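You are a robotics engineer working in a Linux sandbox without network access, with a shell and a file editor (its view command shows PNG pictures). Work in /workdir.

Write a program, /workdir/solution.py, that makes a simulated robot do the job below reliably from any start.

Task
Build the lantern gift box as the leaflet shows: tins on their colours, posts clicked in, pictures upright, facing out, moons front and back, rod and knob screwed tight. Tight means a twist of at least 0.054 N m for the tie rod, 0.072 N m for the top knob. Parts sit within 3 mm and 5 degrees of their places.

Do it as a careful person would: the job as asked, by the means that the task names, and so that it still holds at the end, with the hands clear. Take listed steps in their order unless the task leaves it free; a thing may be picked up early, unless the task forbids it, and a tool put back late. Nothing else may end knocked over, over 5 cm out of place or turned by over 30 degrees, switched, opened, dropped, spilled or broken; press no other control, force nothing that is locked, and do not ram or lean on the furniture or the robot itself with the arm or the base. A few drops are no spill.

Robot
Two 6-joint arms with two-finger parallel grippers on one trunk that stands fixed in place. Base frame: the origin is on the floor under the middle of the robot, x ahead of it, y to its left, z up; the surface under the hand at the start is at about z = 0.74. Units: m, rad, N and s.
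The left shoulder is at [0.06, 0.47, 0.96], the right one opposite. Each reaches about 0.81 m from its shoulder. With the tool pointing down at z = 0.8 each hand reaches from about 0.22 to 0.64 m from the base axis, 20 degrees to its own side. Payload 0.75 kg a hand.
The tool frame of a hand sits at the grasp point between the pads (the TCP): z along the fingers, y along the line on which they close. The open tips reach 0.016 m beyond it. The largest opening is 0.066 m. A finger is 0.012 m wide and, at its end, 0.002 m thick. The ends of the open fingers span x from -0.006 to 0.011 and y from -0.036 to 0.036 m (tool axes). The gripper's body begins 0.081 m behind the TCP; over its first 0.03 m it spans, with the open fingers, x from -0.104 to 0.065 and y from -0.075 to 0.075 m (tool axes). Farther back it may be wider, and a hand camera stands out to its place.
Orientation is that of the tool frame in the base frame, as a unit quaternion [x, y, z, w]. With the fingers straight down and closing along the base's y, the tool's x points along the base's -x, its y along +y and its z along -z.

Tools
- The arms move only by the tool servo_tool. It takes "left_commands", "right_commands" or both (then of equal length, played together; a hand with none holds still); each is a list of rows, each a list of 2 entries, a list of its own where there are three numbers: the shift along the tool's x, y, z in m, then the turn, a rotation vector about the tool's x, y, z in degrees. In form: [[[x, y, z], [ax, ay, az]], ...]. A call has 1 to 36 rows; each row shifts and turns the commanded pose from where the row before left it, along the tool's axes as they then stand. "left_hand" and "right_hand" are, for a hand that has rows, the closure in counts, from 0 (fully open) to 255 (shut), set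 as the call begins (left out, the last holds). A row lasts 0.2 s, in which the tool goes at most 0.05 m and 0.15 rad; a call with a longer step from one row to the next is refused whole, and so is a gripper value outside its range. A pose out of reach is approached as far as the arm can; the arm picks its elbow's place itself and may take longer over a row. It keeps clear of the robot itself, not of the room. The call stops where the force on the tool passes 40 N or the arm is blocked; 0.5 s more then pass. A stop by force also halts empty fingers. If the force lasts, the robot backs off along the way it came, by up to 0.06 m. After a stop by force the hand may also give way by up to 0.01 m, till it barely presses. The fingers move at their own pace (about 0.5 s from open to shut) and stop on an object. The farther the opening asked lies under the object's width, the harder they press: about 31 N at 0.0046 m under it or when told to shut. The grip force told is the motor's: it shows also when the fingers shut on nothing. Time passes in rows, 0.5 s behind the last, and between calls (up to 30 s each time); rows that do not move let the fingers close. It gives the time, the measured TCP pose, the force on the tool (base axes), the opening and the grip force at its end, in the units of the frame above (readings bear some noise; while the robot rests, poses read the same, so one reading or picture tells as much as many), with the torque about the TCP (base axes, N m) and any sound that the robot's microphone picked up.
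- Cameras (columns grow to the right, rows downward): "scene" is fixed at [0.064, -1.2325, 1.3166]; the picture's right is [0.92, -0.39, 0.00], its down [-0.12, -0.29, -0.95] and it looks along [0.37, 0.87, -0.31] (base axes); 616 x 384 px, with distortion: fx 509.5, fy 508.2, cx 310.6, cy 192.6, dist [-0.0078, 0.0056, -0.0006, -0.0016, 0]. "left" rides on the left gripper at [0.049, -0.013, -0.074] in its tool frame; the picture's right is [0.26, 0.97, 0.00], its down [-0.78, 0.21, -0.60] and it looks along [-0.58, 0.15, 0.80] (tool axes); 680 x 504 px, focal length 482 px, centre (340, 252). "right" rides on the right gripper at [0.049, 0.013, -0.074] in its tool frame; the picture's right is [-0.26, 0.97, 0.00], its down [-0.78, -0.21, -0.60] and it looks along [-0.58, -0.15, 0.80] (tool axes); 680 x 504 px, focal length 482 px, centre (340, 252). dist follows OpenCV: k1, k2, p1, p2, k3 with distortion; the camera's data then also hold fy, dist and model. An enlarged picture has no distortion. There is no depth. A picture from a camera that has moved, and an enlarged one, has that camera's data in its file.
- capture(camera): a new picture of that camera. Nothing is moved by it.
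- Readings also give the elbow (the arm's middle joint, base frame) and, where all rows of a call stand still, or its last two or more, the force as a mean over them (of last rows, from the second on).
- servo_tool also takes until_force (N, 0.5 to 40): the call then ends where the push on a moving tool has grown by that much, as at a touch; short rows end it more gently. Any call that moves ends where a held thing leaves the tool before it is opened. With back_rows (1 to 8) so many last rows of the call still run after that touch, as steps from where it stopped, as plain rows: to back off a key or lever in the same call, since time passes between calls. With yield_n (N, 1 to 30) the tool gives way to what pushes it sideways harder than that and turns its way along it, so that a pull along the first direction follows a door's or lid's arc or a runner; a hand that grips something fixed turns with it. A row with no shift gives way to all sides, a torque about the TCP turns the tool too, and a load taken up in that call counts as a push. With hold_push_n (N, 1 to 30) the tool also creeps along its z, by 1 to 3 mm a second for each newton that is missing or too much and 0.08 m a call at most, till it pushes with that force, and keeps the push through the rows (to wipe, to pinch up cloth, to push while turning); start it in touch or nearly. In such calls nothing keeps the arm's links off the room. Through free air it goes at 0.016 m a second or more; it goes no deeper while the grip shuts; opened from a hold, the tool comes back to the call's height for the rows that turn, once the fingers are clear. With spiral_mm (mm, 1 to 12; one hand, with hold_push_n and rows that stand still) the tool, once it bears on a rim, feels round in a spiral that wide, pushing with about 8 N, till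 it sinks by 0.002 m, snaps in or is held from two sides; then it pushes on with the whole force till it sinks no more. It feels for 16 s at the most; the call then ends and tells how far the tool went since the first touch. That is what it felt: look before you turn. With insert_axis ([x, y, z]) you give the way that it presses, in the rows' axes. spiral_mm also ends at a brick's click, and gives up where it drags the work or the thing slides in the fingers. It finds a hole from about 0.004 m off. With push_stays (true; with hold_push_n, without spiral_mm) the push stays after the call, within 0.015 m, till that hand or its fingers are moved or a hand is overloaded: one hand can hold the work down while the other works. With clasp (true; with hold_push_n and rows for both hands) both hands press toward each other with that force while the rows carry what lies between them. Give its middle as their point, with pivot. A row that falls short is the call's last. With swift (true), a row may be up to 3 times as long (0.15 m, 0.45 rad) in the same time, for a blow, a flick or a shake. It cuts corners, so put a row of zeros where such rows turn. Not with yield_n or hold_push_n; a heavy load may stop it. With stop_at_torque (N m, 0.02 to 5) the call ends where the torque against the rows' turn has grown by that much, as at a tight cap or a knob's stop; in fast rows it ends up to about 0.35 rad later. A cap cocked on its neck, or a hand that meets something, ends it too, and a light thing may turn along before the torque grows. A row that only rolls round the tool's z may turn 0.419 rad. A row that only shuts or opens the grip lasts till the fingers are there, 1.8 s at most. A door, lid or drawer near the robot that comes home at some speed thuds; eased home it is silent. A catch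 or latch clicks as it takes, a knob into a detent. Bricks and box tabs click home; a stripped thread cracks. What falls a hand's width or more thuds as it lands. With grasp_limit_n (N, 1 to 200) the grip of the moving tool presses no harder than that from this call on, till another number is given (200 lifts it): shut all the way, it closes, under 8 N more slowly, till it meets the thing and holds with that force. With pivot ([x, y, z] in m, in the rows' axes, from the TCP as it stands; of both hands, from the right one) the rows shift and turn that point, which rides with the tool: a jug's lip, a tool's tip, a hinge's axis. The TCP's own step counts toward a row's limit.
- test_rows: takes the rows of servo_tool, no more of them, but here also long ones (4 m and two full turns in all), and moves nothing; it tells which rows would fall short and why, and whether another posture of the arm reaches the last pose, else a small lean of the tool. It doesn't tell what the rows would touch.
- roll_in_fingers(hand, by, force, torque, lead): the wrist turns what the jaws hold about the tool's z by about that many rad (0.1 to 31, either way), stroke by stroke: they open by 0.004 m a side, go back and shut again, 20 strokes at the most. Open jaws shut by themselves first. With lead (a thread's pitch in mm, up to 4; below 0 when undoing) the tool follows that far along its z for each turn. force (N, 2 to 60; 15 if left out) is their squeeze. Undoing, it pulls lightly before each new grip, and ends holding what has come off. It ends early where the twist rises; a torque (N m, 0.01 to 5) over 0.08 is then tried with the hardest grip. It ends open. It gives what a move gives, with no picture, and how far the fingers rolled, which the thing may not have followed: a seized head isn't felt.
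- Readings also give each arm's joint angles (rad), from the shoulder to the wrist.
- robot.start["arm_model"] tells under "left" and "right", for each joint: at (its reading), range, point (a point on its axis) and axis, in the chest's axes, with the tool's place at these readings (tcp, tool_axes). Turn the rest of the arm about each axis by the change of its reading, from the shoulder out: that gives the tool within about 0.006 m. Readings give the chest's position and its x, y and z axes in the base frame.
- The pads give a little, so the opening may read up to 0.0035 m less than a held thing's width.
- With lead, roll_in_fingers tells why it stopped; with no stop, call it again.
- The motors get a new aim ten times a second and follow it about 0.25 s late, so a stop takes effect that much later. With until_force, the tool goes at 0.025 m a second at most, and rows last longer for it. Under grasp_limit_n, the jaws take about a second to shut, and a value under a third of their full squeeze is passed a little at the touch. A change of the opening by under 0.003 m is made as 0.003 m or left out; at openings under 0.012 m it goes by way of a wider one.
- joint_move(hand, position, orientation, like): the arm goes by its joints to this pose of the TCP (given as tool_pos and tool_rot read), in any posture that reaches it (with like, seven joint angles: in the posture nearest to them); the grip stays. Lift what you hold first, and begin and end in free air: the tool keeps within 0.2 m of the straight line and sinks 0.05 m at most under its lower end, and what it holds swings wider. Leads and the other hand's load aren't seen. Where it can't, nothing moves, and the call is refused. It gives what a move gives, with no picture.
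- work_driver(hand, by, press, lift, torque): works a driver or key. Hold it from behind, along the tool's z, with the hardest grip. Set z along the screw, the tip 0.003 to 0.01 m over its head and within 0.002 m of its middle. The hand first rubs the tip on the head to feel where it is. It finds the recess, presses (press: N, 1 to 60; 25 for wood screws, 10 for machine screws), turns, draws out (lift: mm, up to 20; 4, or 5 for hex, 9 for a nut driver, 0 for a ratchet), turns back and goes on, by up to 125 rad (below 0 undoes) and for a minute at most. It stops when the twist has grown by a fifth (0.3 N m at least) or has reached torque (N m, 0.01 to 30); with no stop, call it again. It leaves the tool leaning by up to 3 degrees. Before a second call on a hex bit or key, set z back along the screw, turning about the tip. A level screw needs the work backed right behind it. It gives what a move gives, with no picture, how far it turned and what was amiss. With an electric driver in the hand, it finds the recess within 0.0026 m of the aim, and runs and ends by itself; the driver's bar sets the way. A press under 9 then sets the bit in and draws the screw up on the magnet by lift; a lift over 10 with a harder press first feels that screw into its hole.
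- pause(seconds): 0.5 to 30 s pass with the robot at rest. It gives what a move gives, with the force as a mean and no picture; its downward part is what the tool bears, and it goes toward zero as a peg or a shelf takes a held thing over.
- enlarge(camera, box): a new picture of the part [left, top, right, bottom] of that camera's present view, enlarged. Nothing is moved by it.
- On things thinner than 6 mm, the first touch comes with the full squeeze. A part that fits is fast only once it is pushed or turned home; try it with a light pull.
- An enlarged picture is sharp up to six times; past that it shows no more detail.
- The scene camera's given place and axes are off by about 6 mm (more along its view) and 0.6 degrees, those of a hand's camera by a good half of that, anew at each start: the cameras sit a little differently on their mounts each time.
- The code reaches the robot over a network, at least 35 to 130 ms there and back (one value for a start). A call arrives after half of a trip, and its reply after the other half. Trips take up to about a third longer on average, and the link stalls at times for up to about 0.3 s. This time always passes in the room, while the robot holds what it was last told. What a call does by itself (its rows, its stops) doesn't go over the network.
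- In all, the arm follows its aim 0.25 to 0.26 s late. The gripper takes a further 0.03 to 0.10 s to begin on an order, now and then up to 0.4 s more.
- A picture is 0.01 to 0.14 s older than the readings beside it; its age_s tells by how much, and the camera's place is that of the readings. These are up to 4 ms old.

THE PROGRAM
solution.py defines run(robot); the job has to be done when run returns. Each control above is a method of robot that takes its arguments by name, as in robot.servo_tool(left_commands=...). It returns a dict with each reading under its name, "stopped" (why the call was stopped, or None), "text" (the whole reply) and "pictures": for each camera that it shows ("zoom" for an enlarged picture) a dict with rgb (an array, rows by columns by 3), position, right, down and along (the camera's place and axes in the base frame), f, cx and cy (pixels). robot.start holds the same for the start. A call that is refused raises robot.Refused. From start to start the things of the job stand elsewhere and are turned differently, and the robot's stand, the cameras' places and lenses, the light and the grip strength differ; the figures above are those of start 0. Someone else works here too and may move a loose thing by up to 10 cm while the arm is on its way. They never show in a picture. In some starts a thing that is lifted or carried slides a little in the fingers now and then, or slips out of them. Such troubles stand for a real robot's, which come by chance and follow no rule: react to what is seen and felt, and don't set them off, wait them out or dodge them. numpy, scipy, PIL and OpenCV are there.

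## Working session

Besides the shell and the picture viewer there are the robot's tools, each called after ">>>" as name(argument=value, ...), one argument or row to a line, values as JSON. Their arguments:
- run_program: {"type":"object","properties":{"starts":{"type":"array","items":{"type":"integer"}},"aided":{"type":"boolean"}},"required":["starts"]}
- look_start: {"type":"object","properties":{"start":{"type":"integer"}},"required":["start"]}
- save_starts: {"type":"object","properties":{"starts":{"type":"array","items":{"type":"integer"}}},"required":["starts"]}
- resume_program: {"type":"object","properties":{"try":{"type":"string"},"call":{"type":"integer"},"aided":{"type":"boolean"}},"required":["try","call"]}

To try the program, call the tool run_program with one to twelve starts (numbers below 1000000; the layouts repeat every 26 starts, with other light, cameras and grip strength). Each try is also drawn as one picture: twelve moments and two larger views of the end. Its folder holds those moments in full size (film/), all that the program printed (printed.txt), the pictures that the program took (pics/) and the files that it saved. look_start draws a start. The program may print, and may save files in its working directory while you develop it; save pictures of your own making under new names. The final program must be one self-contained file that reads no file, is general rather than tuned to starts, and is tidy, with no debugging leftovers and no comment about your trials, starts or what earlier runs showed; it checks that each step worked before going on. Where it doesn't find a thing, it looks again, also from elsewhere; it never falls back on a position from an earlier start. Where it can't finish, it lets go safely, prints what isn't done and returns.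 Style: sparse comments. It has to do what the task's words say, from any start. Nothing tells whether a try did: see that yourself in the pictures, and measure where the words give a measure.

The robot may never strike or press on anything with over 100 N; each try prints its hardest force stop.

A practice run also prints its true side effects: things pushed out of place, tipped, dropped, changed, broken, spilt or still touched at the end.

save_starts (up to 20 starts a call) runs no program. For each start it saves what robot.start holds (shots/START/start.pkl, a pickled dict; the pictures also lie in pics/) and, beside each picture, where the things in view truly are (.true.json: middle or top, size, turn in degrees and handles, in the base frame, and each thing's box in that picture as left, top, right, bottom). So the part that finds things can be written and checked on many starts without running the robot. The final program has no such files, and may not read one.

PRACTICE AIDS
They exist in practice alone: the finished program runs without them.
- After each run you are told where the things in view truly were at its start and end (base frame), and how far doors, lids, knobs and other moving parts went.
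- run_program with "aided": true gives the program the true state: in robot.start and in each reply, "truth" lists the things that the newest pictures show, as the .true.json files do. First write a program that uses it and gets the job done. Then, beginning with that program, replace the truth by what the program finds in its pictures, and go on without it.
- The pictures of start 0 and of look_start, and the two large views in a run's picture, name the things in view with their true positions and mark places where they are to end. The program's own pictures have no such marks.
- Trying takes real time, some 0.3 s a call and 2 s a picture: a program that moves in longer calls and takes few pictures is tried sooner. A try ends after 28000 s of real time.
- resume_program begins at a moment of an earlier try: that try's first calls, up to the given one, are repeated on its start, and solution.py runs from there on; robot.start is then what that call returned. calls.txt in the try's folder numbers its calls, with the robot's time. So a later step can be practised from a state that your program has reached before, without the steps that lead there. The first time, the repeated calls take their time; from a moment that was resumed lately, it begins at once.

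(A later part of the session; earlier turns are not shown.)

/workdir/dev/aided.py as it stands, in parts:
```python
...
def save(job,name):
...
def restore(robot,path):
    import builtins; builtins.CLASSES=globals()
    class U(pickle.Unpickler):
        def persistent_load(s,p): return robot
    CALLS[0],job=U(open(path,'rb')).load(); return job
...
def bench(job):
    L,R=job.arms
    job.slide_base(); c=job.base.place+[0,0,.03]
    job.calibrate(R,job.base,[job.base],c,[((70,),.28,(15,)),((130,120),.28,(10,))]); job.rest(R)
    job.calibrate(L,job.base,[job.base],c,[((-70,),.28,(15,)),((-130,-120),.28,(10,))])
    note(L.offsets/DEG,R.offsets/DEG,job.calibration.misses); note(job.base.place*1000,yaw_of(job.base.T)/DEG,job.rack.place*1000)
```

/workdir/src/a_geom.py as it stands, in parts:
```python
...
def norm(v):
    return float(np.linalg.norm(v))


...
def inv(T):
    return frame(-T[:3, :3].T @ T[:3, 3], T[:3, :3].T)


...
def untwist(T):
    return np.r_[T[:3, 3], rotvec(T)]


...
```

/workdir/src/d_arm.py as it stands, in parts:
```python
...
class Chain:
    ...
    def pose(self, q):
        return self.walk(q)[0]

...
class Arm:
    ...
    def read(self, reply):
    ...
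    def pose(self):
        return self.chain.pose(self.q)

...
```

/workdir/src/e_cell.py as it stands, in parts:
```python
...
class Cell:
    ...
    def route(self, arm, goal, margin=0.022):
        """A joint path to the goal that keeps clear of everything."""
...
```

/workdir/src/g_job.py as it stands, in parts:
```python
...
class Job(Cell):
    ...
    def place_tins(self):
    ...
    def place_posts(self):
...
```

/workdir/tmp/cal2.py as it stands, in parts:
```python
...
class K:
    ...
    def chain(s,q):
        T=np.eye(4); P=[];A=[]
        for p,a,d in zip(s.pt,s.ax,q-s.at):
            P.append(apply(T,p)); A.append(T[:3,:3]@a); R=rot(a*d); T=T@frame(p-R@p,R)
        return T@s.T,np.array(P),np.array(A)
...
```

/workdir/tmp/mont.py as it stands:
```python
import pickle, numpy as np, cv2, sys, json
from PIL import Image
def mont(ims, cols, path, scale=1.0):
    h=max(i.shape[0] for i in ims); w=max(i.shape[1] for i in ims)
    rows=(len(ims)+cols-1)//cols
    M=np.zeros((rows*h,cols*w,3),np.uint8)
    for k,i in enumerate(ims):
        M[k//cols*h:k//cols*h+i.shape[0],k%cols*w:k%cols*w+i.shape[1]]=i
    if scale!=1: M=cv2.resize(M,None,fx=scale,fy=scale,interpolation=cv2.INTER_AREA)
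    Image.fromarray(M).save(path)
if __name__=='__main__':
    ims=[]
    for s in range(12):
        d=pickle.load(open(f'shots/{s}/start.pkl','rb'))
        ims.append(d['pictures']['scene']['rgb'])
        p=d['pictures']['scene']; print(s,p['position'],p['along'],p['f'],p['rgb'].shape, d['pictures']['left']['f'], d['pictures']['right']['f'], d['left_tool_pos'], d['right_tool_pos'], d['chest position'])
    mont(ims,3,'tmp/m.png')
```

```bash
cd /workdir && cat src/e_cell.py src/g_job.py dev/dbg.py dev/aided.py dev/e4.py build.py
```

```text
# ---------------------------------------------------------------- moving about and looking

class Cell:
    """Both arms and the things around them."""

    def __init__(self, robot):
        self.left, self.right = self.arms = Arm(robot, "left"), Arm(robot, "right")
        self.left.mate, self.right.mate = self.right, self.left
        self.calibration = Calibration(self.arms)
        self.room = Body("room", room_shape())
        self.things = []
        self.dice = np.random.default_rng(0)

    @property
    def scene(self):
        return self.things + self.left.bodies + self.right.bodies

    def gap(self, arm, q, ignore=(), opening=None, limit=0.03, load=True):
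        """How near the arm, at these joint angles, and its load come to anything else."""
        T, points, axes = arm.chain.walk(q)
        hand = arm.hand.shape if opening is None else hand_shape(round(opening / MM))
        clouds = [apply(T, hand.skin), apply(T @ arm.camera.T, arm.camera.shape.skin)]
        if load and arm.load is not None:
            clouds.append(apply(T @ arm.load.T, arm.load.shape.skin))
        clouds += [apply(pose, link.shape.skin[::3]) for pose, link in zip(arm.link_poses(points, axes), arm.links)]
        others = [b for b in self.things + [self.room] + arm.mate.bodies if b is not arm.load and b not in ignore]
        poses = [b.pose for b in others]
        middles = np.array([apply(pose, b.shape.ball[0]) for b, pose in zip(others, poses)])
        radii = np.array([b.shape.ball[1] for b in others])
        for P in clouds:
            lo, hi = P.min(0), P.max(0)
            limit = min(limit, lo[2] - TABLE)
            apart = np.linalg.norm(np.maximum(0, np.maximum(lo - middles, middles - hi)), axis=1) - radii
            for i in np.flatnonzero(apart < limit + 0.02):
                more = 0.015 if others[i] in arm.mate.bodies else 0.0
                limit = others[i].shape.gap(apply(inv(poses[i]), P), limit + more) - more
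        return limit

    def route(self, arm, goal, margin=0.022):
        """A joint path to the goal that keeps clear of everything."""
        start = arm.q
        ends = [(arm.chain.pose(q)[:3, 3], self.gap(arm, q)) for q in (start, goal)]

        def leg(a, b):
            n = int(np.abs((b - a) * [0.6, 0.6, 0.5, 0.3, 0.3, 0.14]).sum() / 0.03) + 1
            return [a + (b - a) * (k + 1) / n for k in range(n)]

        @functools.lru_cache(None)
        def free(a, b):
            path = leg(np.array(a), np.array(b))
            for q in path[1::2] + path[::2]:
                p = arm.chain.pose(q)[:3, 3]
                need = min([margin] + [gap - 0.3 * abs(gap) - 0.001 + 0.15 * norm(p - end) for end, gap in ends])
                if self.gap(arm, q, limit=margin + 1e-6) < need:
                    return False
            return True

        def raised(q, height, aside=(0, 0, 0)):
            T = shifted(arm.chain.pose(q), EZ * height + aside)
            inward = unit((arm.chain.shoulder - T[:3, 3]) * [1, 1, 0])
            for back in np.arange(0, 0.2, 0.01):
                found = arm.chain.solve(shifted(T, inward * back), q[5])
                if found is not None:
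                    return found
            return q

        def ways():
            yield []
            heights = (0, 0.05, 0.1, 0.16, 0.23)
            for a, b in sorted(itertools.product(heights, heights), key=sum)[1:]:
                yield [raised(q, h) for q, h in ((start, a), (goal, b)) if h]
            for _ in range(120):
                a, b, c = self.dice.choice(heights, 3)
                middle = raised(start + self.dice.uniform() * (goal - start), c, self.dice.normal(0, 0.09, 3) * [1, 1, 0])
                yield [raised(start, a), middle, raised(goal, b)]

        for vias in ways():
            stops = [start] + vias + [goal]
            if all(free(tuple(a), tuple(b)) for a, b in zip(stops, stops[1:])):
                return [leg(a, b) for a, b in zip(stops, stops[1:])]
        raise Trouble(f"no free way for the {arm.side} arm")

    def travel(self, arm, goal, still=3):
        path = []
        for leg in self.route(arm, goal):
            path += leg + leg[-1:]
        if arm.follow(path, still=still):
            raise Trouble(f"the {arm.side} arm met something on its way")

    def viewpoint(self, arm, points, azimuths, distances=(0.27,), tilts=(10, 0, 25, 40), hidden=()):
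        """Joint angles from which the arm's camera sees most of the points, for the first azimuths that serve."""
        points = np.reshape(points, (-1, 3))
        lens = View({"rgb": np.zeros((504, 680, 3), np.uint8), "f": 482.0, "cx": 340.0, "cy": 252.0}, Body("lens"))
        blockers = [b for b in self.things + arm.mate.bodies if b not in hidden and b is not arm.load]
        best = (-np.inf, None)
        for n, (azimuth, distance, tilt) in enumerate(itertools.product(azimuths, distances, tilts)):
            R = aim(azimuth * DEG, tilt * DEG)
            T = frame(points.mean(0) - R @ apply(arm.camera.T, EZ * distance), R)
            q = arm.chain.solve(T, 0.0, 0.97)
            if q is not None and 1 - 0.002 * n > best[0]:
                lens.camera.T = T @ arm.camera.T
                score = lens.clear(points, blockers).mean() - 0.002 * n
                if score > best[0] and self.gap(arm, q) >= 0.025:
                    best = (score, q)
        if best[1] is None:
            raise Trouble(f"the {arm.side} hand finds no place to look from")
        return best[1]

    def align(self, view, body, targets, reach):
        """Turns a body about the camera so that the targets' edges lie roughly on the picture's."""
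        rolls = np.arange(-6, 7, 1.5) * DEG if reach > 45 else (0.0,)
        shift, roll = view.slide(targets, self.scene, reach, rolls)
        turn = rot(np.array([-shift[1], shift[0], 0]) / view.f) @ rot(EZ * roll)
        camera = view.camera.pose
        body.T = body.T @ inv(body.pose) @ camera @ frame(R=turn) @ inv(camera) @ body.pose

    def sight(self, arm, view, body, targets, reach=15, least=0.5):
        """Measures a landmark from the camera and hands that to the calibration."""
        before = body.T.copy()
        self.align(view, body, targets, reach)
        loose = Loose(body, 20, 5, inv(body.pose) @ arm.camera.pose)
        fit = Fit([view], targets, [loose], self.scene, (12, 8, 5, 3, 2))
        hits, share = fit.support()
        good = hits > 60 and share > least
        note("   sight", arm.side, body.name, hits, round(share, 2), untwist(inv(before) @ body.T) / spread(1, 1))  #dbg
        snap(view, targets, self.scene, "sight")  #dbg
        if good:
            self.calibration.add(arm, body, fit.covariance(body))
        body.T = before
        return good

    def measure_mount(self, arm, views):
        """Finds the camera's place on the hand from where the open fingers show."""
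        nominal = arm.camera.T.copy()
        shift = np.median([view.slide([arm.hand], [], 45)[0] for view in views], 0)
        loose = Loose(arm.camera, (3.5, 3.5, 5), 0.35)
        arm.camera.T = nominal @ frame(np.r_[-shift / views[0].f * 0.1, 0])
        fit = Fit(views, [arm.hand], [loose], [], (20, 12, 6, 3, 2))
        note("   mount", arm.side, loose.offset / spread(1, 1), fit.support())  #dbg
        if fit.support()[1] > 0.5:
            self.calibration.mounts[arm] = arm.camera.T.copy(), fit.covariance(arm.camera) + np.diag(spread(0.3, 0.1) ** 2)
        else:
            arm.camera.T = nominal

    def choose(self, arm, part, grips, places, opening, lift, release=None, good=0.007):
        """The cheapest grip (tool pose on the part) and place for it that the arm reaches with room to spare."""
        def check(T, height, opening, near, ignore=()):
            poses = [arm.chain.solve(shifted(T, EZ * h), near, 0.98) for h in (0, height)]
            if any(q is None for q in poses):
                return None
            strain = 8 * abs(poses[0][3]) + 5 * abs(poses[0][5]) + 500 * max(0, arm.chain.stretch(shifted(T, EZ * height)) - 0.95)
            return strain, lambda: min(self.gap(arm, q, ignore, opening, good, load=False) for q in (poses[0], (3 * poses[0] + poses[1]) / 4))

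        options = []
        for cost, G in grips:
            pick = check(part.pose @ G, lift[0], opening, 0.0)
            if pick is not None:
                pick = pick[0], functools.cache(pick[1])
                for place in places:
                    put = check(place @ G, lift[1], release or opening, 0.0, (part,))
                    if put is not None:
                        options.append((cost + pick[0] + put[0], pick[1], put[1], G, place))
        best = (np.inf, None)
        for cost, pick, put, G, place in sorted(options, key=lambda o: o[0]):
            if cost >= best[0]:
                break
            if cost + 10000 * (good - pick()) < best[0]:
                room = min(pick(), put())
                if room > 0.001 and cost + 10000 * (good - room) < best[0]:
                    best = (cost + 10000 * (good - room), (G, place))
                    chosen = (round(cost), round(room / MM, 1), len(options))  #dbg
        if best[1] is None:
            raise Trouble(f"no way to take the {part.name}")
        G, place = best[1]  #dbg
        note("   choose", part.name, chosen, "pick z", (part.pose @ G)[:3, 2], "put z", (place @ G)[:3, 2], "put y", (place @ G)[:3, 1])  #dbg
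        return best[1]

    def watch(self, arm, part, targets, reaches=(10, 6, 3, 2)):
        """Fits a held part and the box to both hands' pictures."""
        views = [arm.mate.capture(), arm.capture()]
        self.base.T = level(*self.base.place[:2], self.base.place[2], yaw_of(self.base.T))
        loose = [Loose(part, (4, 0.5, 4), (0.5, 4, 0.5), inv(part.T)), Loose(self.base, (3, 3, 1), (0.2, 0.2, 2)), Loose(arm.mate.hand, 1, 0.2)]
        fit = Fit(views, [part] + targets, loose, self.scene, reaches)
        note("   watch", part.name, [fit.support(b, v) for b in (part, self.base) for v in views], *[x.offset / spread(1, 1) for x in loose[:2]], "doubt", fit.doubt(part.place, part, self.base) / MM)  #dbg
        for view in views: snap(view, [part] + targets, self.scene, "watch")  #dbg
        arm.mate.update()
        return fit
# ---------------------------------------------------------------- the job

BENCH = np.array([0.28, 0.0])  # where both hands reach the box with their fingers upright


class Job(Cell):
    def rest(self, arm):
        side = 1 if arm is self.left else -1
        self.travel(arm, arm.solve(frame((0.3, 0.4 * side, 1.08), aim(-0.2 * side)), np.zeros(6)), still=0)

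    def calibrate(self, arm, body, targets, focus, views):
        for n, (azimuths, distance, tilts) in enumerate(views):
            self.travel(arm, self.viewpoint(arm, focus, azimuths, (distance, distance + 0.05), tilts), still=4)
            if self.sight(arm, arm.capture(), body, targets, 60):
                self.calibration.solve()

    def slide_base(self):
        """Pinches the web between two wells and slides the base to the bench."""
        arm, base = self.right, self.base
        start = base.T.copy()
        square_on = yaw_of(start) - wrap(yaw_of(start) - yaw_of(self.rack.T), np.pi / 2)
        end = level(*BENCH, TABLE, yaw_of(start) - wrap(yaw_of(start), np.pi / 2))
        x = apply(inv(self.rack.T), start[:3, 3])[0]
        skin = base.shape.skin[base.shape.skin[:, 2] > 0.01]

        def way(y):
            lane = [level(*apply(self.rack.T, (at, y, 0))[:2], TABLE, square_on) for at in (x - 0.02, min(x - 0.03, -0.225))]
            stops = [start] + lane + [end]
            return [blend(a, b, s) for a, b in zip(stops, stops[1:])
                    for s in np.linspace(0, 1, int(norm(untwist(inv(a) @ b) * [1, 1, 1, 0, 0, 0.15]) / 0.012) + 2)[1:]]

        def room(poses):
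            return [min(b.shape.gap(apply(inv(b.pose) @ T, skin), 0.03) for b in self.things if b is not base) for T in poses]
        poses = max((way(y) for y in np.arange(-0.24, -0.3, -0.01)), key=lambda poses: -np.mean(np.exp(-np.array(room(poses)) / 0.005)))
        grips = []
        for tilt, k, side in itertools.product((10, 20, 30, 36), range(4), (-1, 1)):
            G = level(0, 0, 0, k * np.pi / 2) @ frame(np.array([side * WELL - 3, 0, DECK + 5]) * MM, aim(0, tilt * DEG))
            path = [arm.chain.solve(T @ G, 0.0, 0.97) for T in [shifted(start, EZ * 0.04), start] + poses[::4] + [end]]
            if all(q is not None for q in path):
                grips.append((tilt + 20 * np.abs(path)[:, 3].max() + 3 * side, G, path[0]))
        _, G, above = min(grips, key=lambda g: g[0])
        arm.grip(0.042)
        self.travel(arm, above)
        arm.settle(shifted(start @ G, EZ * 0.022), within=(2, 2, 3))
        arm.move(start @ G, 0.005)
        arm.settle(start @ G, within=(2, 2, 1.5))
        arm.grip(0.0)
        note("pinch", arm.opening, arm.force)  #dbg
        path = [arm.q]
        for T in poses:
            path.append(arm.solve(shifted(T @ G, EZ * 0.002), path[-1]))
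        stopped = arm.follow(path[1:])
        note("dragged", stopped, arm.force, untwist(inv(end @ G) @ arm.pose) / spread(1, 1))  #dbg
        T = arm.pose @ inv(G)
        self.calibration.forget(base)
        base.T = level(*T[:2, 3], TABLE, yaw_of(T))
        arm.grip(0.036)
        arm.move(shifted(arm.pose, EZ * 0.05))
        arm.grip(0.066)

    def take(self, arm, part, G, width, opening, above, lift, force=200):
        arm.grip(opening)
        self.travel(arm, arm.solve(shifted(part.pose @ G, EZ * above), np.zeros(6)))
        view = arm.capture()
        loose = Loose(part, (2, 2, 0.7), 1)
        fit = Fit([view], [part], [loose], self.scene, (10, 6, 3, 2))
        note("   take", part.name, fit.support(), loose.offset / spread(1, 1))  #dbg
        snap(view, [part], self.scene, "take")  #dbg
        loose.undo()
        T = part.pose @ G
        arm.settle(shifted(T, EZ * above), within=(1.5, 1.5, 6), tries=3)
        arm.move(T, 0.01, still=2)
        arm.settle(T, within=(1.5, 1.5, 3), tries=3)
        before = arm.pose
        arm.grip(0.0, force)
        note("   gripped", arm.opening, untwist(inv(before) @ arm.pose) / spread(1, 1))  #dbg
        part.attach(arm.hand)
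        arm.load = part
        arm.move(shifted(arm.pose, EZ * lift), 0.01)

    def release(self, arm, opening, lift):
        arm.grip(opening)
        arm.load.attach(self.base)
        arm.load = None
        arm.move(shifted(arm.pose, EZ * lift), 0.012, still=0)

    def observe(self, arm, points):
        closing = np.arctan2(arm.pose[1, 1], arm.pose[0, 1]) / DEG
        azimuths = sorted(range(20, 170, 20), key=lambda a: abs(wrap(a - closing, 180)) + 0.6 * abs(a - 90))
        self.travel(arm.mate, self.viewpoint(arm.mate, points, azimuths, (0.27,), (15, 25, 5), (arm.load,)), still=4)

    def insert(self, arm, part, goal, depth, push, spiral):
        def tool(height):
            return shifted(self.base.pose @ goal @ inv(part.T), EZ * height)
        self.travel(arm, arm.solve(tool(depth + 0.02), np.zeros(6)))
        hole = apply(self.base.pose @ goal, EZ * depth)
        self.observe(arm, [hole + EZ * z + 0.008 * np.array([a, b, 0]) for a, b in CORNERS for z in (0.002, 0.02, 0.04)])
        self.watch(arm, part, [self.base])
        for attempt in range(4):
            hole = apply(self.base.pose @ goal, EZ * depth)
            arm.move(tool(depth + 0.005), 0.005, still=2)
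            arm.settle(tool(depth + 0.005), hole, (0.8, 0.8, 3), 4)
            self.watch(arm, part, [self.base])
            off = lambda: untwist(inv(self.base.pose @ goal) @ part.pose) / spread(1, 1)
            note("   before", off())  #dbg
            arm.send([STILL] * 3, hold_push_n=push, spiral_mm=spiral, insert_axis=(-arm.pose[2, :3]).tolist())
            arm.rebase()
            note("   after", off(), arm.force, arm.reply["time"])  #dbg
            self.watch(arm, part, [self.base])
            note("   seen", off())  #dbg
            if off()[2] < depth / MM - 3:
                return

    def place_tins(self):
        arm = self.left
        for tin, (a, b) in zip(self.tins, ((1, 1), (-1, -1), (-1, 1), (1, -1))):
            note("TIN", a, b)  #dbg
            goal = frame(np.array([a * WELL, b * WELL, DECK - WELL_DEPTH]) * MM)
            grips = [(tilt, frame(EZ * (TIN_HEIGHT - 8) * MM, aim(heading * DEG, tilt * DEG))) for heading in (-60, -30, 0, 30) for tilt in (5, 15, 25)]
            places = [self.base.pose @ goal @ level(0, 0, 0, k * np.pi / 4) for k in range(8)]
            G, place = self.choose(arm, tin, grips, places, 0.056, (0.04, 0.1), 0.05)
            self.take(arm, tin, G, 0.04, 0.056, 0.04, 0.04)
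            self.insert(arm, tin, inv(self.base.pose) @ place, WELL_DEPTH * MM, 6, 3)
            self.release(arm, 0.05, 0.05)

    def place_posts(self):
        arm = self.left
        corners = sorted(CORNERS, key=lambda c: -apply(self.base.pose, (*c, 0))[1])
        for post, (a, b) in zip(self.posts, corners):
            note("POST", a, b)  #dbg
            goal = frame(np.array([a * SOCKET, b * SOCKET, DECK - TENON]) * MM)
            grips = [(tilt, frame(EZ * (POST_HEIGHT - 25) * MM, aim(heading * DEG, tilt * DEG))) for heading in (-90, 0) for tilt in (5, 12, 20, 28, 36)]
            places = [self.base.pose @ goal @ level(0, 0, 0, k * np.pi / 2) for k in range(4)]
            G, place = self.choose(arm, post, grips, places, 0.034, (0.06, 0.08))
            self.take(arm, post, G, 0.018, 0.034, 0.06, 0.04)
            self.insert(arm, post, inv(self.base.pose) @ place, TENON * MM, 20, 3)
            self.release(arm, 0.034, 0.06)
import pickle, time, sys
np.set_printoptions(precision=2, suppress=True, linewidth=200)
LOG=open('log.txt','w'); CALLS=[0]; TRACE=[]
def note(*a):
    print(f'[{CALLS[0]}]',*a,file=LOG); LOG.flush()
def trace(arm,tool,args,reply):
    CALLS[0]+=1
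    TRACE.append((arm.side,tool,args,{k:v for k,v in reply.items() if k not in('pictures','truth')},arm.command.copy(),arm.reading.copy()))
    extra=[l for l in reply['text'].split('\n') if not l.startswith(('left_','right_','chest','time','left joints','right joints','truth','stops so far','stopped in'))]
    if reply['stopped'] or (extra and tool not in('capture','enlarge')): note('   ',arm.side,tool,'STOP' if reply['stopped'] else '',reply['stopped'] or '',' | '.join(extra)[:400])
SNAPS=[0]
def snap(view,bodies,scene,tag=''):
    im=view.rgb.copy()
    for b in bodies:
        if b.shape is None: continue
        P,n,c=view.edges(b,scene)
        if not len(P): continue
        uv=view.project(apply(b.pose,P)); sc=max(1,view.f/480)**.5; o,ok=view.search(uv,n,c,2*sc); ok&=np.abs(o)<.9*sc
        for u,k in zip(uv,ok): cv2.circle(im,(int(u[0]*16),int(u[1]*16)),11,(0,255,255) if k else (255,0,255),-1,cv2.LINE_AA,4)
    SNAPS[0]+=1
    cv2.imwrite(f's{CALLS[0]:04d}_{SNAPS[0]}_{tag}.jpg',im[...,::-1],[1,92])
def truths(robot,name): return [t for t in robot.start['truth'] if t['name']==name]
def guess(job,robot):
    g=lambda n:truths(robot,n)
    b=g('lantern base')[0]; job.base=Body('base',base_shape(),level(*b['centre'][:2],.74,b['yaw']*DEG))
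    posts=np.array(sorted([t['centre'] for t in g('corner post')],key=lambda c:c[1])); rod=np.array(g('tie rod')[0]['centre'])
    d=rod-posts[0]; yaw=np.arctan2(-d[0],d[1]); c=(posts.sum(0)+rod)/5
    rack=job.rack=Body('rack',rack_shape(),level(c[0],c[1],.74,yaw))
    job.tins=[Body('tin',tin_shape(),frame(np.array(p)*MM),rack) for p in TIN_SLOTS]
    job.posts=[Body('post',post_shape(),frame(np.array(p)*MM),rack) for p in POST_SLOTS]
    job.rod=Body('rod',rod_shape(),frame(np.array(ROD_SLOT)*MM),rack)
    job.panels=[Body('panel',panel_shape(),frame(np.array(p)*MM,rot(EY*DEG*(2.7 if p[0]>100 else 0))),rack) for p in PANEL_SLOTS]
    job.roofs=[]
    for n,h,t in (('large roof',LARGE_ROOF,0),('small roof',SMALL_ROOF,0)):
        b=g(n)[0]; job.roofs.append(Body(n,roof_shape(*h),level(*b['centre'][:2],.749,b['yaw']*DEG)))
    job.things=[job.base,rack,job.rod]+job.tins+job.posts+job.panels+job.roofs
def survey(job):
    L,R=job.arms
    job.rest(R)
    stock=job.tins+job.posts+[job.rod,job.rack]+job.panels[:2]
    for arm,body,tg,focus,views in ((L,job.rack,stock,apply(job.rack.T,(-.02,0,.08)),[((-30,),.36,(0,)),((-85,-70),.33,(10,)),((15,0),.36,(25,10)),((-40,),.3,(30,20))]),
            (R,job.base,[job.base],job.base.place+[0,0,.03],[((40,),.33,(0,10)),((100,85),.3,(10,20)),((-5,10),.3,(20,10)),((50,),.24,(35,25))])):
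        V=[]
        for az,d,t in views:
            job.travel(arm,job.viewpoint(arm,focus,az,(d,d+.05),t),still=4); v=arm.capture(); V.append((v,arm.reply))
        job.measure_mount(arm,[v for v,_ in V])
        for v,r in V:
            arm.read(r)
            if job.sight(arm,v,body,tg,60): job.calibration.solve()
        note(arm.side,arm.offsets/DEG,job.calibration.misses)
        if arm is L: job.rest(L)
def save(job,name):
    class P(pickle.Pickler):
        def persistent_id(s,o): return 'robot' if o is job.left.robot else None
        def reducer_override(s,o):
            if isinstance(o,type) and o.__module__=='<run_path>': return eval,('__import__("builtins").CLASSES["%s"]'%o.__name__,)
            return NotImplemented
    keep=[getattr(a,'reply',None) for a in job.arms]
    for a in job.arms: a.reply=None
    P(open(name+'.pkl','wb')).dump((CALLS[0],job))
    for a,k in zip(job.arms,keep): a.reply=k
    note('SAVED',name,'real',round(time.time()-T0))
def restore(robot,path):
    import builtins; builtins.CLASSES=globals()
    class U(pickle.Unpickler):
        def persistent_load(s,p): return robot
    CALLS[0],job=U(open(path,'rb')).load(); return job
T0=time.time()
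def bench(job):
    L,R=job.arms
    job.slide_base(); c=job.base.place+[0,0,.03]
    job.calibrate(R,job.base,[job.base],c,[((70,),.28,(15,)),((130,120),.28,(10,))]); job.rest(R)
    job.calibrate(L,job.base,[job.base],c,[((-70,),.28,(15,)),((-130,-120),.28,(10,))])
    note(L.offsets/DEG,R.offsets/DEG,job.calibration.misses); note(job.base.place*1000,yaw_of(job.base.T)/DEG,job.rack.place*1000)
def run(robot):
    import cProfile,pstats
    pr=cProfile.Profile(); pr.enable()
    try:
        job=Job(robot); guess(job,robot)
        survey(job); bench(job); job.left.grip(.066); save(job,'bench')
        job.place_tins(); save(job,'tins')
        job.place_posts(); save(job,'posts')
    finally:
        pr.disable(); pstats.Stats(pr,stream=open('prof.txt','w')).sort_stats('cumtime').print_stats(45)
        pickle.dump(TRACE,open('trace.pkl','wb'))
import sys,glob,re
final='final' in sys.argv
parts=[open(f).read().rstrip('\n')+'\n' for f in sorted(glob.glob('src/*.py'))]
s='\n\n'.join(parts)
if final:
    s=''.join(l for l in s.splitlines(True) if not l.rstrip().endswith('#dbg'))
else:
    s+='\n\n'+open('dev/dbg.py').read()
    for f in sys.argv[1:]: s+='\n\n'+open(f).read()
open('solution.py','w').write(s)
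compile(s,'solution.py','exec')
```

View /workdir/start0/pics/000_scene.png

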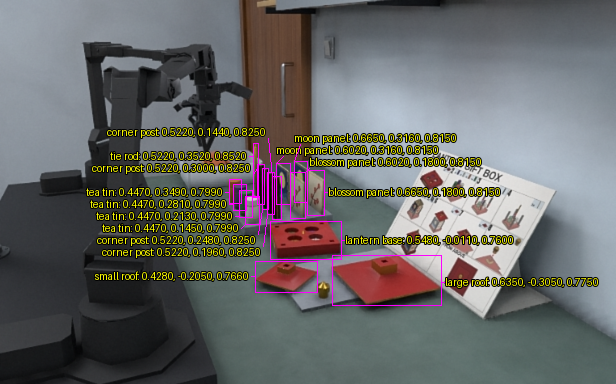

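```bash
cd /workdir && ls runs runs/014_start0 && cat runs/014_start0/log.txt | cut -c1-220 | tail -50; cat runs/014_start0/calls.txt | cut -c1-160 | tail -25; cat dev/tools.py
```

```text
runs:
002_start1
004_start24
005_start0
006_start0
007_start0
008_start0
008_start3
009_start0
009_start3
009_start6
009_start9
010_start0
011_start0
012_start0
013_start0
014_start0

runs/014_start0:
bench.pkl
calls.txt
film
film.png
log.txt
pics
printed.txt
prof.txt
s0012_1_sight.jpg
s0012_2_sight.jpg
s0012_3_sight.jpg
s0012_4_sight.jpg
s0024_5_sight.jpg
s0024_6_sight.jpg
s0024_7_sight.jpg
s0024_8_sight.jpg
s0039_9_sight.jpg
s0042_10_sight.jpg
s0047_11_sight.jpg
s0050_12_sight.jpg
s0054_13_take.jpg
solution.py
trace.pkl
[12]    mount left [ 0.81  2.91  3.83 -0.17 -0.2  -0.12] (630, 0.9431137724550899)
[12]    sight left rack 1088 0.8 [-0.49  9.84 -0.68  0.19  0.33  2.76]
[12]    sight left rack 964 0.68 [ 4.42 -6.26  0.72 -0.2   0.42 -0.06]
[12]    sight left rack 1239 0.79 [-1.16 -0.38 -1.09 -0.04  0.42 -0.02]
[12]    sight left rack 1079 0.7 [ 0.21  0.21  0.53 -0.03 -0.13  0.05]
[12] left [ 0.03  0.13 -0.07 -0.25 -0.43 -2.41] [4.12 1.96 3.63 1.46]
[24]    mount right [ 1.36  2.89 -0.65  0.05  0.11 -0.11] (621, 0.9583333333333334)
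[24]    sight right base 618 0.97 [-4.19 -0.98  3.51  0.49 -0.23  2.18]
[24]    sight right base 592 0.99 [ 3.91  0.46  0.33  0.69  0.38 -0.3 ]
[24]    sight right base 630 1.0 [ 0.34 -0.05 -0.68  0.06 -0.17 -0.  ]
[24]    sight right base 623 0.98 [ 0.67 -0.1   0.31 -0.01 -0.01 -0.06]
[24] right [-0.01  0.26 -0.19  0.39  0.11  1.66] [4.12 1.96 3.63 1.46 1.25 0.57 1.4  0.76]
[30]       settle 3 [-0.95 -0.84 -1.19] [-0.34  0.44  0.13]
[32]       settle 1 [0.58 1.66 0.13] [ 0.32 -0.29 -0.01]
[33] pinch 0.017 [ 5.27  3.88 -0.6 ]
[34] dragged None [ 6.3  5.1 -2.5] [ 1.74 -5.2  -2.7   0.8   0.27 -0.79]
[39]    sight right base 637 0.96 [ 0.52 -0.69  1.02  0.13 -0.18  0.06]
[42]    sight right base 637 1.0 [ 0.92  0.1  -0.63 -0.15 -0.07  0.14]
[47]    sight left base 607 0.96 [ 1.1   3.42  1.49 -0.05  0.24  0.09]
[50]    sight left base 672 1.0 [ 0.69 -0.27  0.28 -0.13  0.07 -0.  ]
[50] [ 0.16  0.07  0.07 -0.26 -0.56 -2.53] [-0.34 -0.04  0.05  0.44  0.12  1.6 ] [2.77 1.15 8.68 3.52 1.63 1.42 1.8  1.96 6.55 2.7  1.96 2.51]
[50] [287.16  -5.77 741.98] -89.87552348649888 [522.95 247.4  739.83]
[51] SAVED bench real 67
[51] TIN 1 1
[51]    choose tin (7, 7.0, 50) pick z [ 0.08 -0.04 -1.  ] put z [ 0.02 -0.08 -1.  ] put y [0.97 0.26 0.  ]
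[54]    take tin (98, 0.7777777777777778) [-0.39 -0.17  0.64  0.07  0.29  0.  ]
[55]       settle 1 [-0.15  0.3  -0.4 ] [0.14 0.25 0.06]
[59]       settle 3 [-1.55 -0.03 -0.76] [-0.17  0.2  -0.17]
[60]    gripped 0.0385 [-0.17 -0.03 -1.11 -0.02  0.14 -0.01]
38 138.7 s servo_tool
39 138.8 s capture
40 147.2 s servo_tool
41 149.2 s servo_tool
42 149.4 s capture
43 157.8 s servo_tool
44 160.4 s servo_tool
45 168.4 s servo_tool
46 171.2 s servo_tool
47 171.4 s capture
48 179.6 s servo_tool
49 181.6 s servo_tool
50 181.8 s capture
51 183.3 s servo_tool
52 184.9 s servo_tool
53 190.3 s servo_tool
54 190.4 s capture
55 191.7 s servo_tool
56 193.6 s servo_tool
57 194.8 s servo_tool
58 196.1 s servo_tool
59 197.3 s servo_tool
60 198.7 s servo_tool
61 200.6 s servo_tool
62 206.8 s servo_tool
import json,pickle,glob,sys
from PIL import Image
sys.path.insert(0,'/workdir/tmp')
from mont import mont
from scipy.optimize import least_squares
np.set_printoptions(precision=3, suppress=True, linewidth=200)
def load(path):
    d=json.load(open(path+'.json')); d['rgb']=np.array(Image.open(path+'.png').convert('RGB'))
    for k in ('position','right','down','along'): d[k]=np.array(d[k])
    return d
def campose(d): return frame(d['position'],Rotation.from_matrix(np.c_[d['right'],d['down'],d['along']]).as_matrix())
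def draw(view,bodies,scene=None):
    im=view.rgb.copy()
    for b in bodies:
        if b.shape is None: continue
        P,n,c=view.edges(b,scene or bodies)
        if not len(P): continue
        uv=view.project(apply(b.pose,P)); sc=max(1,view.f/480)**.5; o,ok=view.search(uv,n,c,2*sc); ok&=np.abs(o)<.9*sc
        for u,k in zip(uv,ok): cv2.circle(im,(int(u[0]*16),int(u[1]*16)),13,(0,255,255) if k else (255,0,255),-1,cv2.LINE_AA,4)
    return im
def pnp(view,P,uv):
    T0=view.camera.T.copy()
    def r(x):
        view.camera.T=T0@twist(x); return np.r_[(view.project(np.array(P,float))-uv).ravel(),x*30]
    r(least_squares(r,np.zeros(6)).x)
def truth(s):
    T={}
    for f in glob.glob(f'/workdir/shots/{s}/pics/*.true.json'):
        for t in json.load(open(f))['things']: T[(t['name'],tuple(t['centre']))]=t
    return list(T.values())
def tune(build,par,keys,views,loose,rounds=3,reaches=(4,3,2)):
    """fit shape parameters: build(par) sets shapes/poses and returns (targets, scene)"""
    par=dict(par)
    for it in range(rounds):
        tg,sc=build(par); F=Fit(views,tg,loose(),sc,reaches)
        rows=[];rhs=[]
        base=[]
        for v,b,P,n,goal,cnt,s in F.matches:
            if not len(P): base.append(None); continue
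            eye=apply(inv(b.pose),v.camera.place); E=b.shape.edges(eye)
            W=apply(b.pose,P); miss=((goal-v.project(W))*n).sum(1)
            base.append((W,miss,F.slope(v,b,W,n),[]))
        from scipy.spatial import cKDTree
        for k in keys:
            q=dict(par); q[k]+=0.02; tg2,_=build(q)
            for (v,b,P,n,goal,cnt,s),B in zip(F.matches,base):
                if B is None: continue
                E=b.shape.edges(apply(inv(b.pose),v.camera.place)); W2=apply(b.pose,E[:,:3]); d,i=cKDTree(W2).query(B[0])
                B[3].append(np.where(d<2e-4,((v.project(W2[i])-v.project(B[0]))*n).sum(1)/0.02,0))
        build(par)
        wgt=np.r_[np.concatenate([1/x.sigma for x in F.loose]),np.full(len(keys),.3)]
        H=np.diag(wgt**2); g=np.zeros(len(wgt))
        for m,B in zip(F.matches,base):
            if B is None: continue
            J=np.c_[B[2],np.array(B[3]).T]; w=1/(1+(B[1]/(m[-1]*(1.5 if it<rounds-2 else .6)))**2)**2/m[-1]**2
            H+=J.T@(J*w[:,None]); g+=J.T@(w*B[1])
        st=np.linalg.solve(H,g); sd=np.sqrt(np.diag(np.linalg.inv(H)))
        for x,step in zip(F.loose,st[:-len(keys)].reshape(-1,6)): x.body.T=x.body.T@x.pivot@twist(step)@inv(x.pivot)
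        for k,d in zip(keys,st[-len(keys):]): par[k]+=d
    print(' '.join(f'{k}={par[k]:.2f}({s:.2f})' for k,s in zip(keys,sd[-len(keys):])), F.support())
    build(par); return par
```

```bash
cd /workdir && python - <<'E'
import re
s=open('src/e_cell.py').read()
s=s.replace('''        path = []
        for leg in self.route(arm, goal):
            path += leg + leg[-1:]
''','''        path = []
        for a, b in self.route(arm, goal):
            poses = [arm.chain.pose(a + (b - a) * s) for s in np.linspace(0, 1, 7)]
            n = int(6 * max(np.linalg.norm(untwist(inv(A) @ B).reshape(2, 3) / [[0.04], [0.125]], axis=1).max()
                            for A, B in zip(poses, poses[1:]))) + 1
            path += [a + (b - a) * (k + 1) / n for k in range(n)] + [b]
''')
s=s.replace('''                return [leg(a, b) for a, b in zip(stops, stops[1:])]''','''                return list(zip(stops, stops[1:]))''')
open('src/e_cell.py','w').write(s)
s=open('src/g_job.py').read()
s=s.replace("azimuths, (0.27,), (15, 25, 5), (arm.load,))","azimuths, (0.27, 0.32, 0.38), (15, 25, 5), (arm.load,))")
open('src/g_job.py','w').write(s)
E
cat > dev/e5.py <<'E'
def run(robot):
    try:
        job=restore(robot,'/workdir/runs/014_start0/bench.pkl')
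        job.place_tins(); save(job,'tins')
        job.place_posts(); save(job,'posts')
    finally:
        pickle.dump(TRACE,open('trace.pkl','wb'))
E
python build.py dev/aided.py dev/e5.py
```

```text
(no output)
```

>>> resume_program(
  try="014_start0",
  call=51,
  aided=true,
)

```text
start 0: the program crashed; ended at 768 s after 236 calls; force stops 0; side effects: none; picture: runs/015_start0/film.png
truly, at the start (base frame, m): lantern base middle [0.548, -0.011, 0.76], turned -102.0 degrees; tea tin middle [0.447, 0.213, 0.799], turned -90.0 degrees; tea tin middle [0.447, 0.349, 0.799], turned -90.0 degrees; tea tin middle [0.447, 0.145, 0.799], turned -90.0 degrees; tea tin middle [0.447, 0.281, 0.799], turned -90.0 degrees; moon panel middle [0.602, 0.316, 0.815], turned -90.0 degrees; blossom panel middle [0.602, 0.18, 0.815], turned -90.0 degrees; moon panel middle [0.665, 0.316, 0.815], turned -90.0 degrees; blossom panel middle [0.665, 0.18, 0.815], turned -90.0 degrees; large roof middle [0.635, -0.305, 0.775], turned -91.0 degrees; small roof middle [0.428, -0.205, 0.766], turned 127.0 degrees; corner post middle [0.522, 0.3, 0.825], turned -90.0 degrees; corner post middle [0.522, 0.248, 0.825], turned -90.0 degrees; corner post middle [0.522, 0.196, 0.825], turned -90.0 degrees; corner post middle [0.522, 0.144, 0.825], turned -90.0 degrees; tie rod middle [0.522, 0.352, 0.852], turned -90.0 degrees
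truly, at the end (base frame, m): lantern base middle [0.286, -0.006, 0.76], turned -90.0 degrees; tea tin middle [0.246, 0.052, 0.792], turned -154.0 degrees; tea tin middle [0.257, -0.035, 0.8], turned -169.0 degrees; tea tin middle [0.288, -0.089, 0.792], turned 91.0 degrees; tea tin middle [0.321, 0.063, 0.792], turned 4.0 degrees; moon panel middle [0.602, 0.316, 0.815], turned -90.0 degrees; blossom panel middle [0.602, 0.18, 0.815], turned -90.0 degrees; moon panel middle [0.665, 0.316, 0.815], turned -90.0 degrees; blossom panel middle [0.665, 0.18, 0.815], turned -90.0 degrees; large roof middle [0.635, -0.305, 0.775], turned -91.0 degrees; small roof middle [0.428, -0.205, 0.766], turned 127.0 degrees; corner post middle [0.522, 0.3, 0.825], turned -90.0 degrees; corner post middle [0.522, 0.248, 0.825], turned -90.0 degrees; corner post middle [0.522, 0.196, 0.825], turned -90.0 degrees; corner post middle [0.352, 0.138, 0.765], turned 90.0 degrees; tie rod middle [0.522, 0.352, 0.852], turned -90.0 degrees
Traceback (most recent call last):
  File "solution.py", line 1255, in run
    job.place_posts(); save(job,'posts')
    ~~~~~~~~~~~~~~~^^
  File "solution.py", line 1167, in place_posts
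    G, place = self.choose(arm, post, grips, places, 0.034, (0.06, 0.08))
               ~~~~~~~~~~~^^^^^^^^^^^^^^^^^^^^^^^^^^^^^^^^^^^^^^^^^^^^^^^
  File "solution.py", line 1017, in choose
    raise Trouble(f"no way to take the {part.name}")
<run_path>.Trouble: no way to take the post
```

```bash
cd /workdir && cut -c1-330 runs/015_start0/log.txt | head -60
```

```text
[51] TIN 1 1
[51]    choose tin (7, 7.0, 50) pick z [ 0.08 -0.04 -1.  ] put z [ 0.02 -0.08 -1.  ] put y [0.97 0.26 0.  ]
[54]    take tin (105, 0.8203125) [-0.18  0.07  0.42  0.11  0.36  0.  ]
[54]       settle 0 [-1.29  0.38 -0.54] [ 0.06  0.   -0.27]
[56]       settle 1 [-0.51  0.63 -1.25] [-0.17  0.21  0.12]
[57]    gripped 0.0385 [ 0.3   0.22  0.29 -0.02  0.07 -0.01]
[62]    watch tin [(74, 0.891566265060241), (148, 0.8604651162790697), (358, 0.6336283185840708), (105, 1.0)] [ 0.64  0.42 -0.72 -0.02 -1.12 -0.01] [ 0.1   0.21  0.09  0.04 -0.05  0.02] doubt [0.16 0.15 0.18]
[66]       settle 3 [-0.03  0.15 -0.24] [ 0.09 -0.07 -0.06]
[68]    watch tin [(72, 0.9473684210526315), (149, 0.8563218390804598), (346, 0.6302367941712204), (112, 0.9911504424778761)] [-0.02  0.02  0.04  0.02 -0.03 -0.  ] [-0.02 -0.31  0.1  -0.   -0.04 -0.06] doubt [0.12 0.15 0.13]
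[68]    before [ 0.16  0.27 18.64  0.11 -0.04  0.01]
[69]     left servo_tool   the left tool went since the first touch: [0.0007, -0.0017, -0.0011]
[69]    after [ 6.38 -2.65 12.58 -0.73 -1.46  0.01] [0.14 1.24 7.11] 230.6
[71]    watch tin [(73, 0.9240506329113924), (160, 0.9142857142857143), (349, 0.6333938294010889), (96, 1.0)] [ 0.35  0.05 -1.16  0.38 -0.42 -0.02] [ 0.05  0.25 -0.19 -0.04 -0.05  0.15] doubt [0.12 0.14 0.15]
[71]    seen [ 6.01 -3.35 13.93 -1.24 -1.66 -0.15]
[76]       settle 4 [0.07 0.21 2.38] [-0.09 -0.1   0.15]
[78]    watch tin [(72, 0.8888888888888888), (154, 0.8850574712643678), (349, 0.6243291592128801), (109, 0.990909090909091)] [-0.    0.01 -0.01  0.02 -0.02 -0.  ] [ 0.3   0.23  0.32  0.02 -0.06 -0.08] doubt [0.13 0.14 0.13]
[78]    before [-0.43  0.29 21.03 -0.06 -0.09  0.23]
[79]     left servo_tool   the left tool went since the first touch: [-0.0017, 0.0028, -0.0015]
[79]    after [ 3.02 -0.35 12.57 -0.43 -2.23 -0.03] [-0.28  0.27  7.26] 256.4
[81]    watch tin [(62, 0.8378378378378378), (156, 0.8432432432432433), (331, 0.6073394495412844), (109, 1.0)] [ 0.23 -0.11 -0.79 -0.69 -2.38  0.04] [-0.28  0.01 -0.02  0.02 -0.02 -0.03] doubt [0.1  0.12 0.14]
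[81]    seen [ 5.92 -1.22 13.56 -1.05 -4.67 -0.01]
[86]       settle 4 [-0.31 -0.77  2.25] [-0.11 -0.01 -0.25]
[88]    watch tin [(74, 0.9367088607594937), (159, 0.8457446808510638), (331, 0.6107011070110702), (126, 0.9921259842519685)] [ 0.06  0.01 -0.03 -0.06 -0.21  0.  ] [ 0.19 -0.11 -0.11  0.04 -0.01 -0.07] doubt [0.11 0.11 0.12]
[88]    before [ 0.49 -0.52 21.38 -0.15 -0.29 -0.17]
[89]     left servo_tool   the left tool went since the first touch: [0.0001, -0.001, -0.0011]
[89]    after [11.69 -4.2  12.99 -0.9  -2.73 -0.77] [ 0.02 -0.02  6.76] 283.2
[91]    watch tin [(59, 0.7972972972972973), (161, 0.8797814207650273), (339, 0.6289424860853432), (81, 1.0)] [-0.36  0.05 -1.21  0.48  2.52 -0.01] [-0.01  0.27 -0.04  0.05  0.02  0.01] doubt [0.14 0.16 0.2 ]
[91]    seen [ 8.72 -3.41 14.19 -0.08 -0.33 -0.81]
[96]       settle 4 [ 1.63 -0.5   1.79] [-0.06 -0.21  0.18]
[98]    watch tin [(1, 0.07692307692307693), (42, 0.27450980392156865), (340, 0.6273062730627307), (101, 1.0)] [-1.    0.55  0.5  -0.06 -0.09 -0.01] [-0.32 -0.49  0.1   0.03 -0.02 -0.04] doubt [0.22 0.28 0.24]
[98]    before [ 2.28  1.04 19.82  0.15 -0.27  0.24]
[99]     left servo_tool   the left tool went since the first touch: [-0.0016, 0.0023, -0.0008]
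[99]    after [ 9.72 -1.86 12.38 -0.73 -2.75 -0.47] [0.04 0.05 6.85] 309.7
[101]    watch tin [(0, 0.0), (0, 0.0), (186, 0.4720812182741117), (73, 0.36683417085427134)] [  0.16 -50.96   5.93  -0.01   1.18  -0.01] [ 0.37  0.17 -0.2  -0.03 -0.03  0.12] doubt [ 7.   14.34  4.1 ]
[101]    seen [-46.77 -79.98 -19.25  -0.03  -1.67  -0.59]
[103] TIN -1 -1
[103]    choose tin (6, 7.0, 87) pick z [ 0.08 -0.04 -1.  ] put z [ 0.02 -0.08 -1.  ] put y [ 0.97  0.26 -0.  ]
[106]    take tin (101, 0.8487394957983193) [ 0.26 -0.36  0.56 -0.25 -0.29 -0.  ]
[107]       settle 1 [-0.99 -0.16  1.96] [-0.33 -0.23  0.18]
[108]       settle 0 [ 0.31 -1.26  0.23] [-0.2  -0.1  -0.34]
[109]    gripped 0.0385 [ 0.08 -0.29  0.06  0.    0.01  0.03]
[114]    watch tin [(70, 0.7777777777777778), (92, 0.5287356321839081), (169, 0.5029761904761905), (184, 0.9945945945945946)] [-0.63 -0.71 -0.23  0.14 -0.45 -0.02] [-0.4   0.02 -0.1   0.12  0.04 -0.04] doubt [0.16 0.21 0.3 ]
[119]       settle 4 [ 2.14 -1.6   0.92] [-0.32 -0.42 -0.24]
[121]    watch tin [(60, 0.7792207792207793), (124, 0.7251461988304093), (172, 0.5058823529411764), (176, 0.8888888888888888)] [ 0.55 -0.44 -0.41 -0.17 -0.78  0.01] [0.14 0.06 0.26 0.07 0.07 0.01] doubt [0.14 0.17 0.26]
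[121]    before [ 2.72  0.05 19.98 -0.16 -1.34 -0.25]
[122]     left servo_tool   the left tool went since the first touch: [-0.0009, 0.002, -0.0011]
[122]    after [ 7.32 -2.33 12.61 -1.12 -3.71 -1.64] [0.28 0.04 7.15] 357.4
[124]    watch tin [(36, 0.5), (134, 0.7701149425287356), (168, 0.5014925373134328), (155, 0.9171597633136095)] [ 0.24 -0.08 -1.09 -0.13 -0.54  0.01] [ 0.01 -0.29 -0.24  0.06  0.11  0.08] doubt [0.13 0.16 0.23]
[124]    seen [ 7.81 -2.18 13.91 -1.31 -4.27 -1.72]
[129]       settle 4 [0.84 0.87 0.38] [-0.   -0.1   0.17]
[131]    watch tin [(64, 0.8), (148, 0.8222222222222222), (167, 0.5045317220543807), (182, 0.8198198198198198)] [ 0.28 -0.08 -0.1  -0.15 -1.45  0.01] [-0.3   0.21  0.27  0.05  0.11 -0.07] doubt [0.15 0.14 0.23]
[131]    before [ 1.46  0.11 19.19 -0.53 -1.41  0.25]
[132]     left servo_tool   the left tool went since the first touch: [-0.0004, 0.0011, -0.0011]
[132]    after [ 9.67 -3.54 13.15 -1.66 -4.15 -0.94] [ 0.18 -0.47  7.11] 384.0
[134]    watch tin [(48, 0.6233766233766234), (139, 0.776536312849162), (166, 0.5107692307692308), (160, 0.9195402298850575)] [-0.34  0.08 -0.94  0.16  1.85 -0.  ] [0.44 0.04 0.03 0.06 0.07 0.02] doubt [0.14 0.16 0.23]
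[134]    seen [ 7.43 -2.23 14.01 -0.82 -2.44 -0.97]
[139]       settle 4 [ 0.17  1.06 -0.16] [0.19 0.01 0.01]
[141]    watch tin [(57, 0.75), (133, 0.7777777777777778), (170, 0.5074626865671642), (168, 0.8442211055276382)] [ 0.07 -0.02  0.03  0.03 -0.9  -0.  ] [-0.17 -0.34 -0.1   0.04  0.1  -0.1 ] doubt [0.15 0.18 0.24]
[141]    before [ 0.63  0.35 18.88 -0.36 -0.65  0.12]
[142]     left servo_tool   the left tool went since the first touch: [-0.0009, 0.0006, -0.0008]
```

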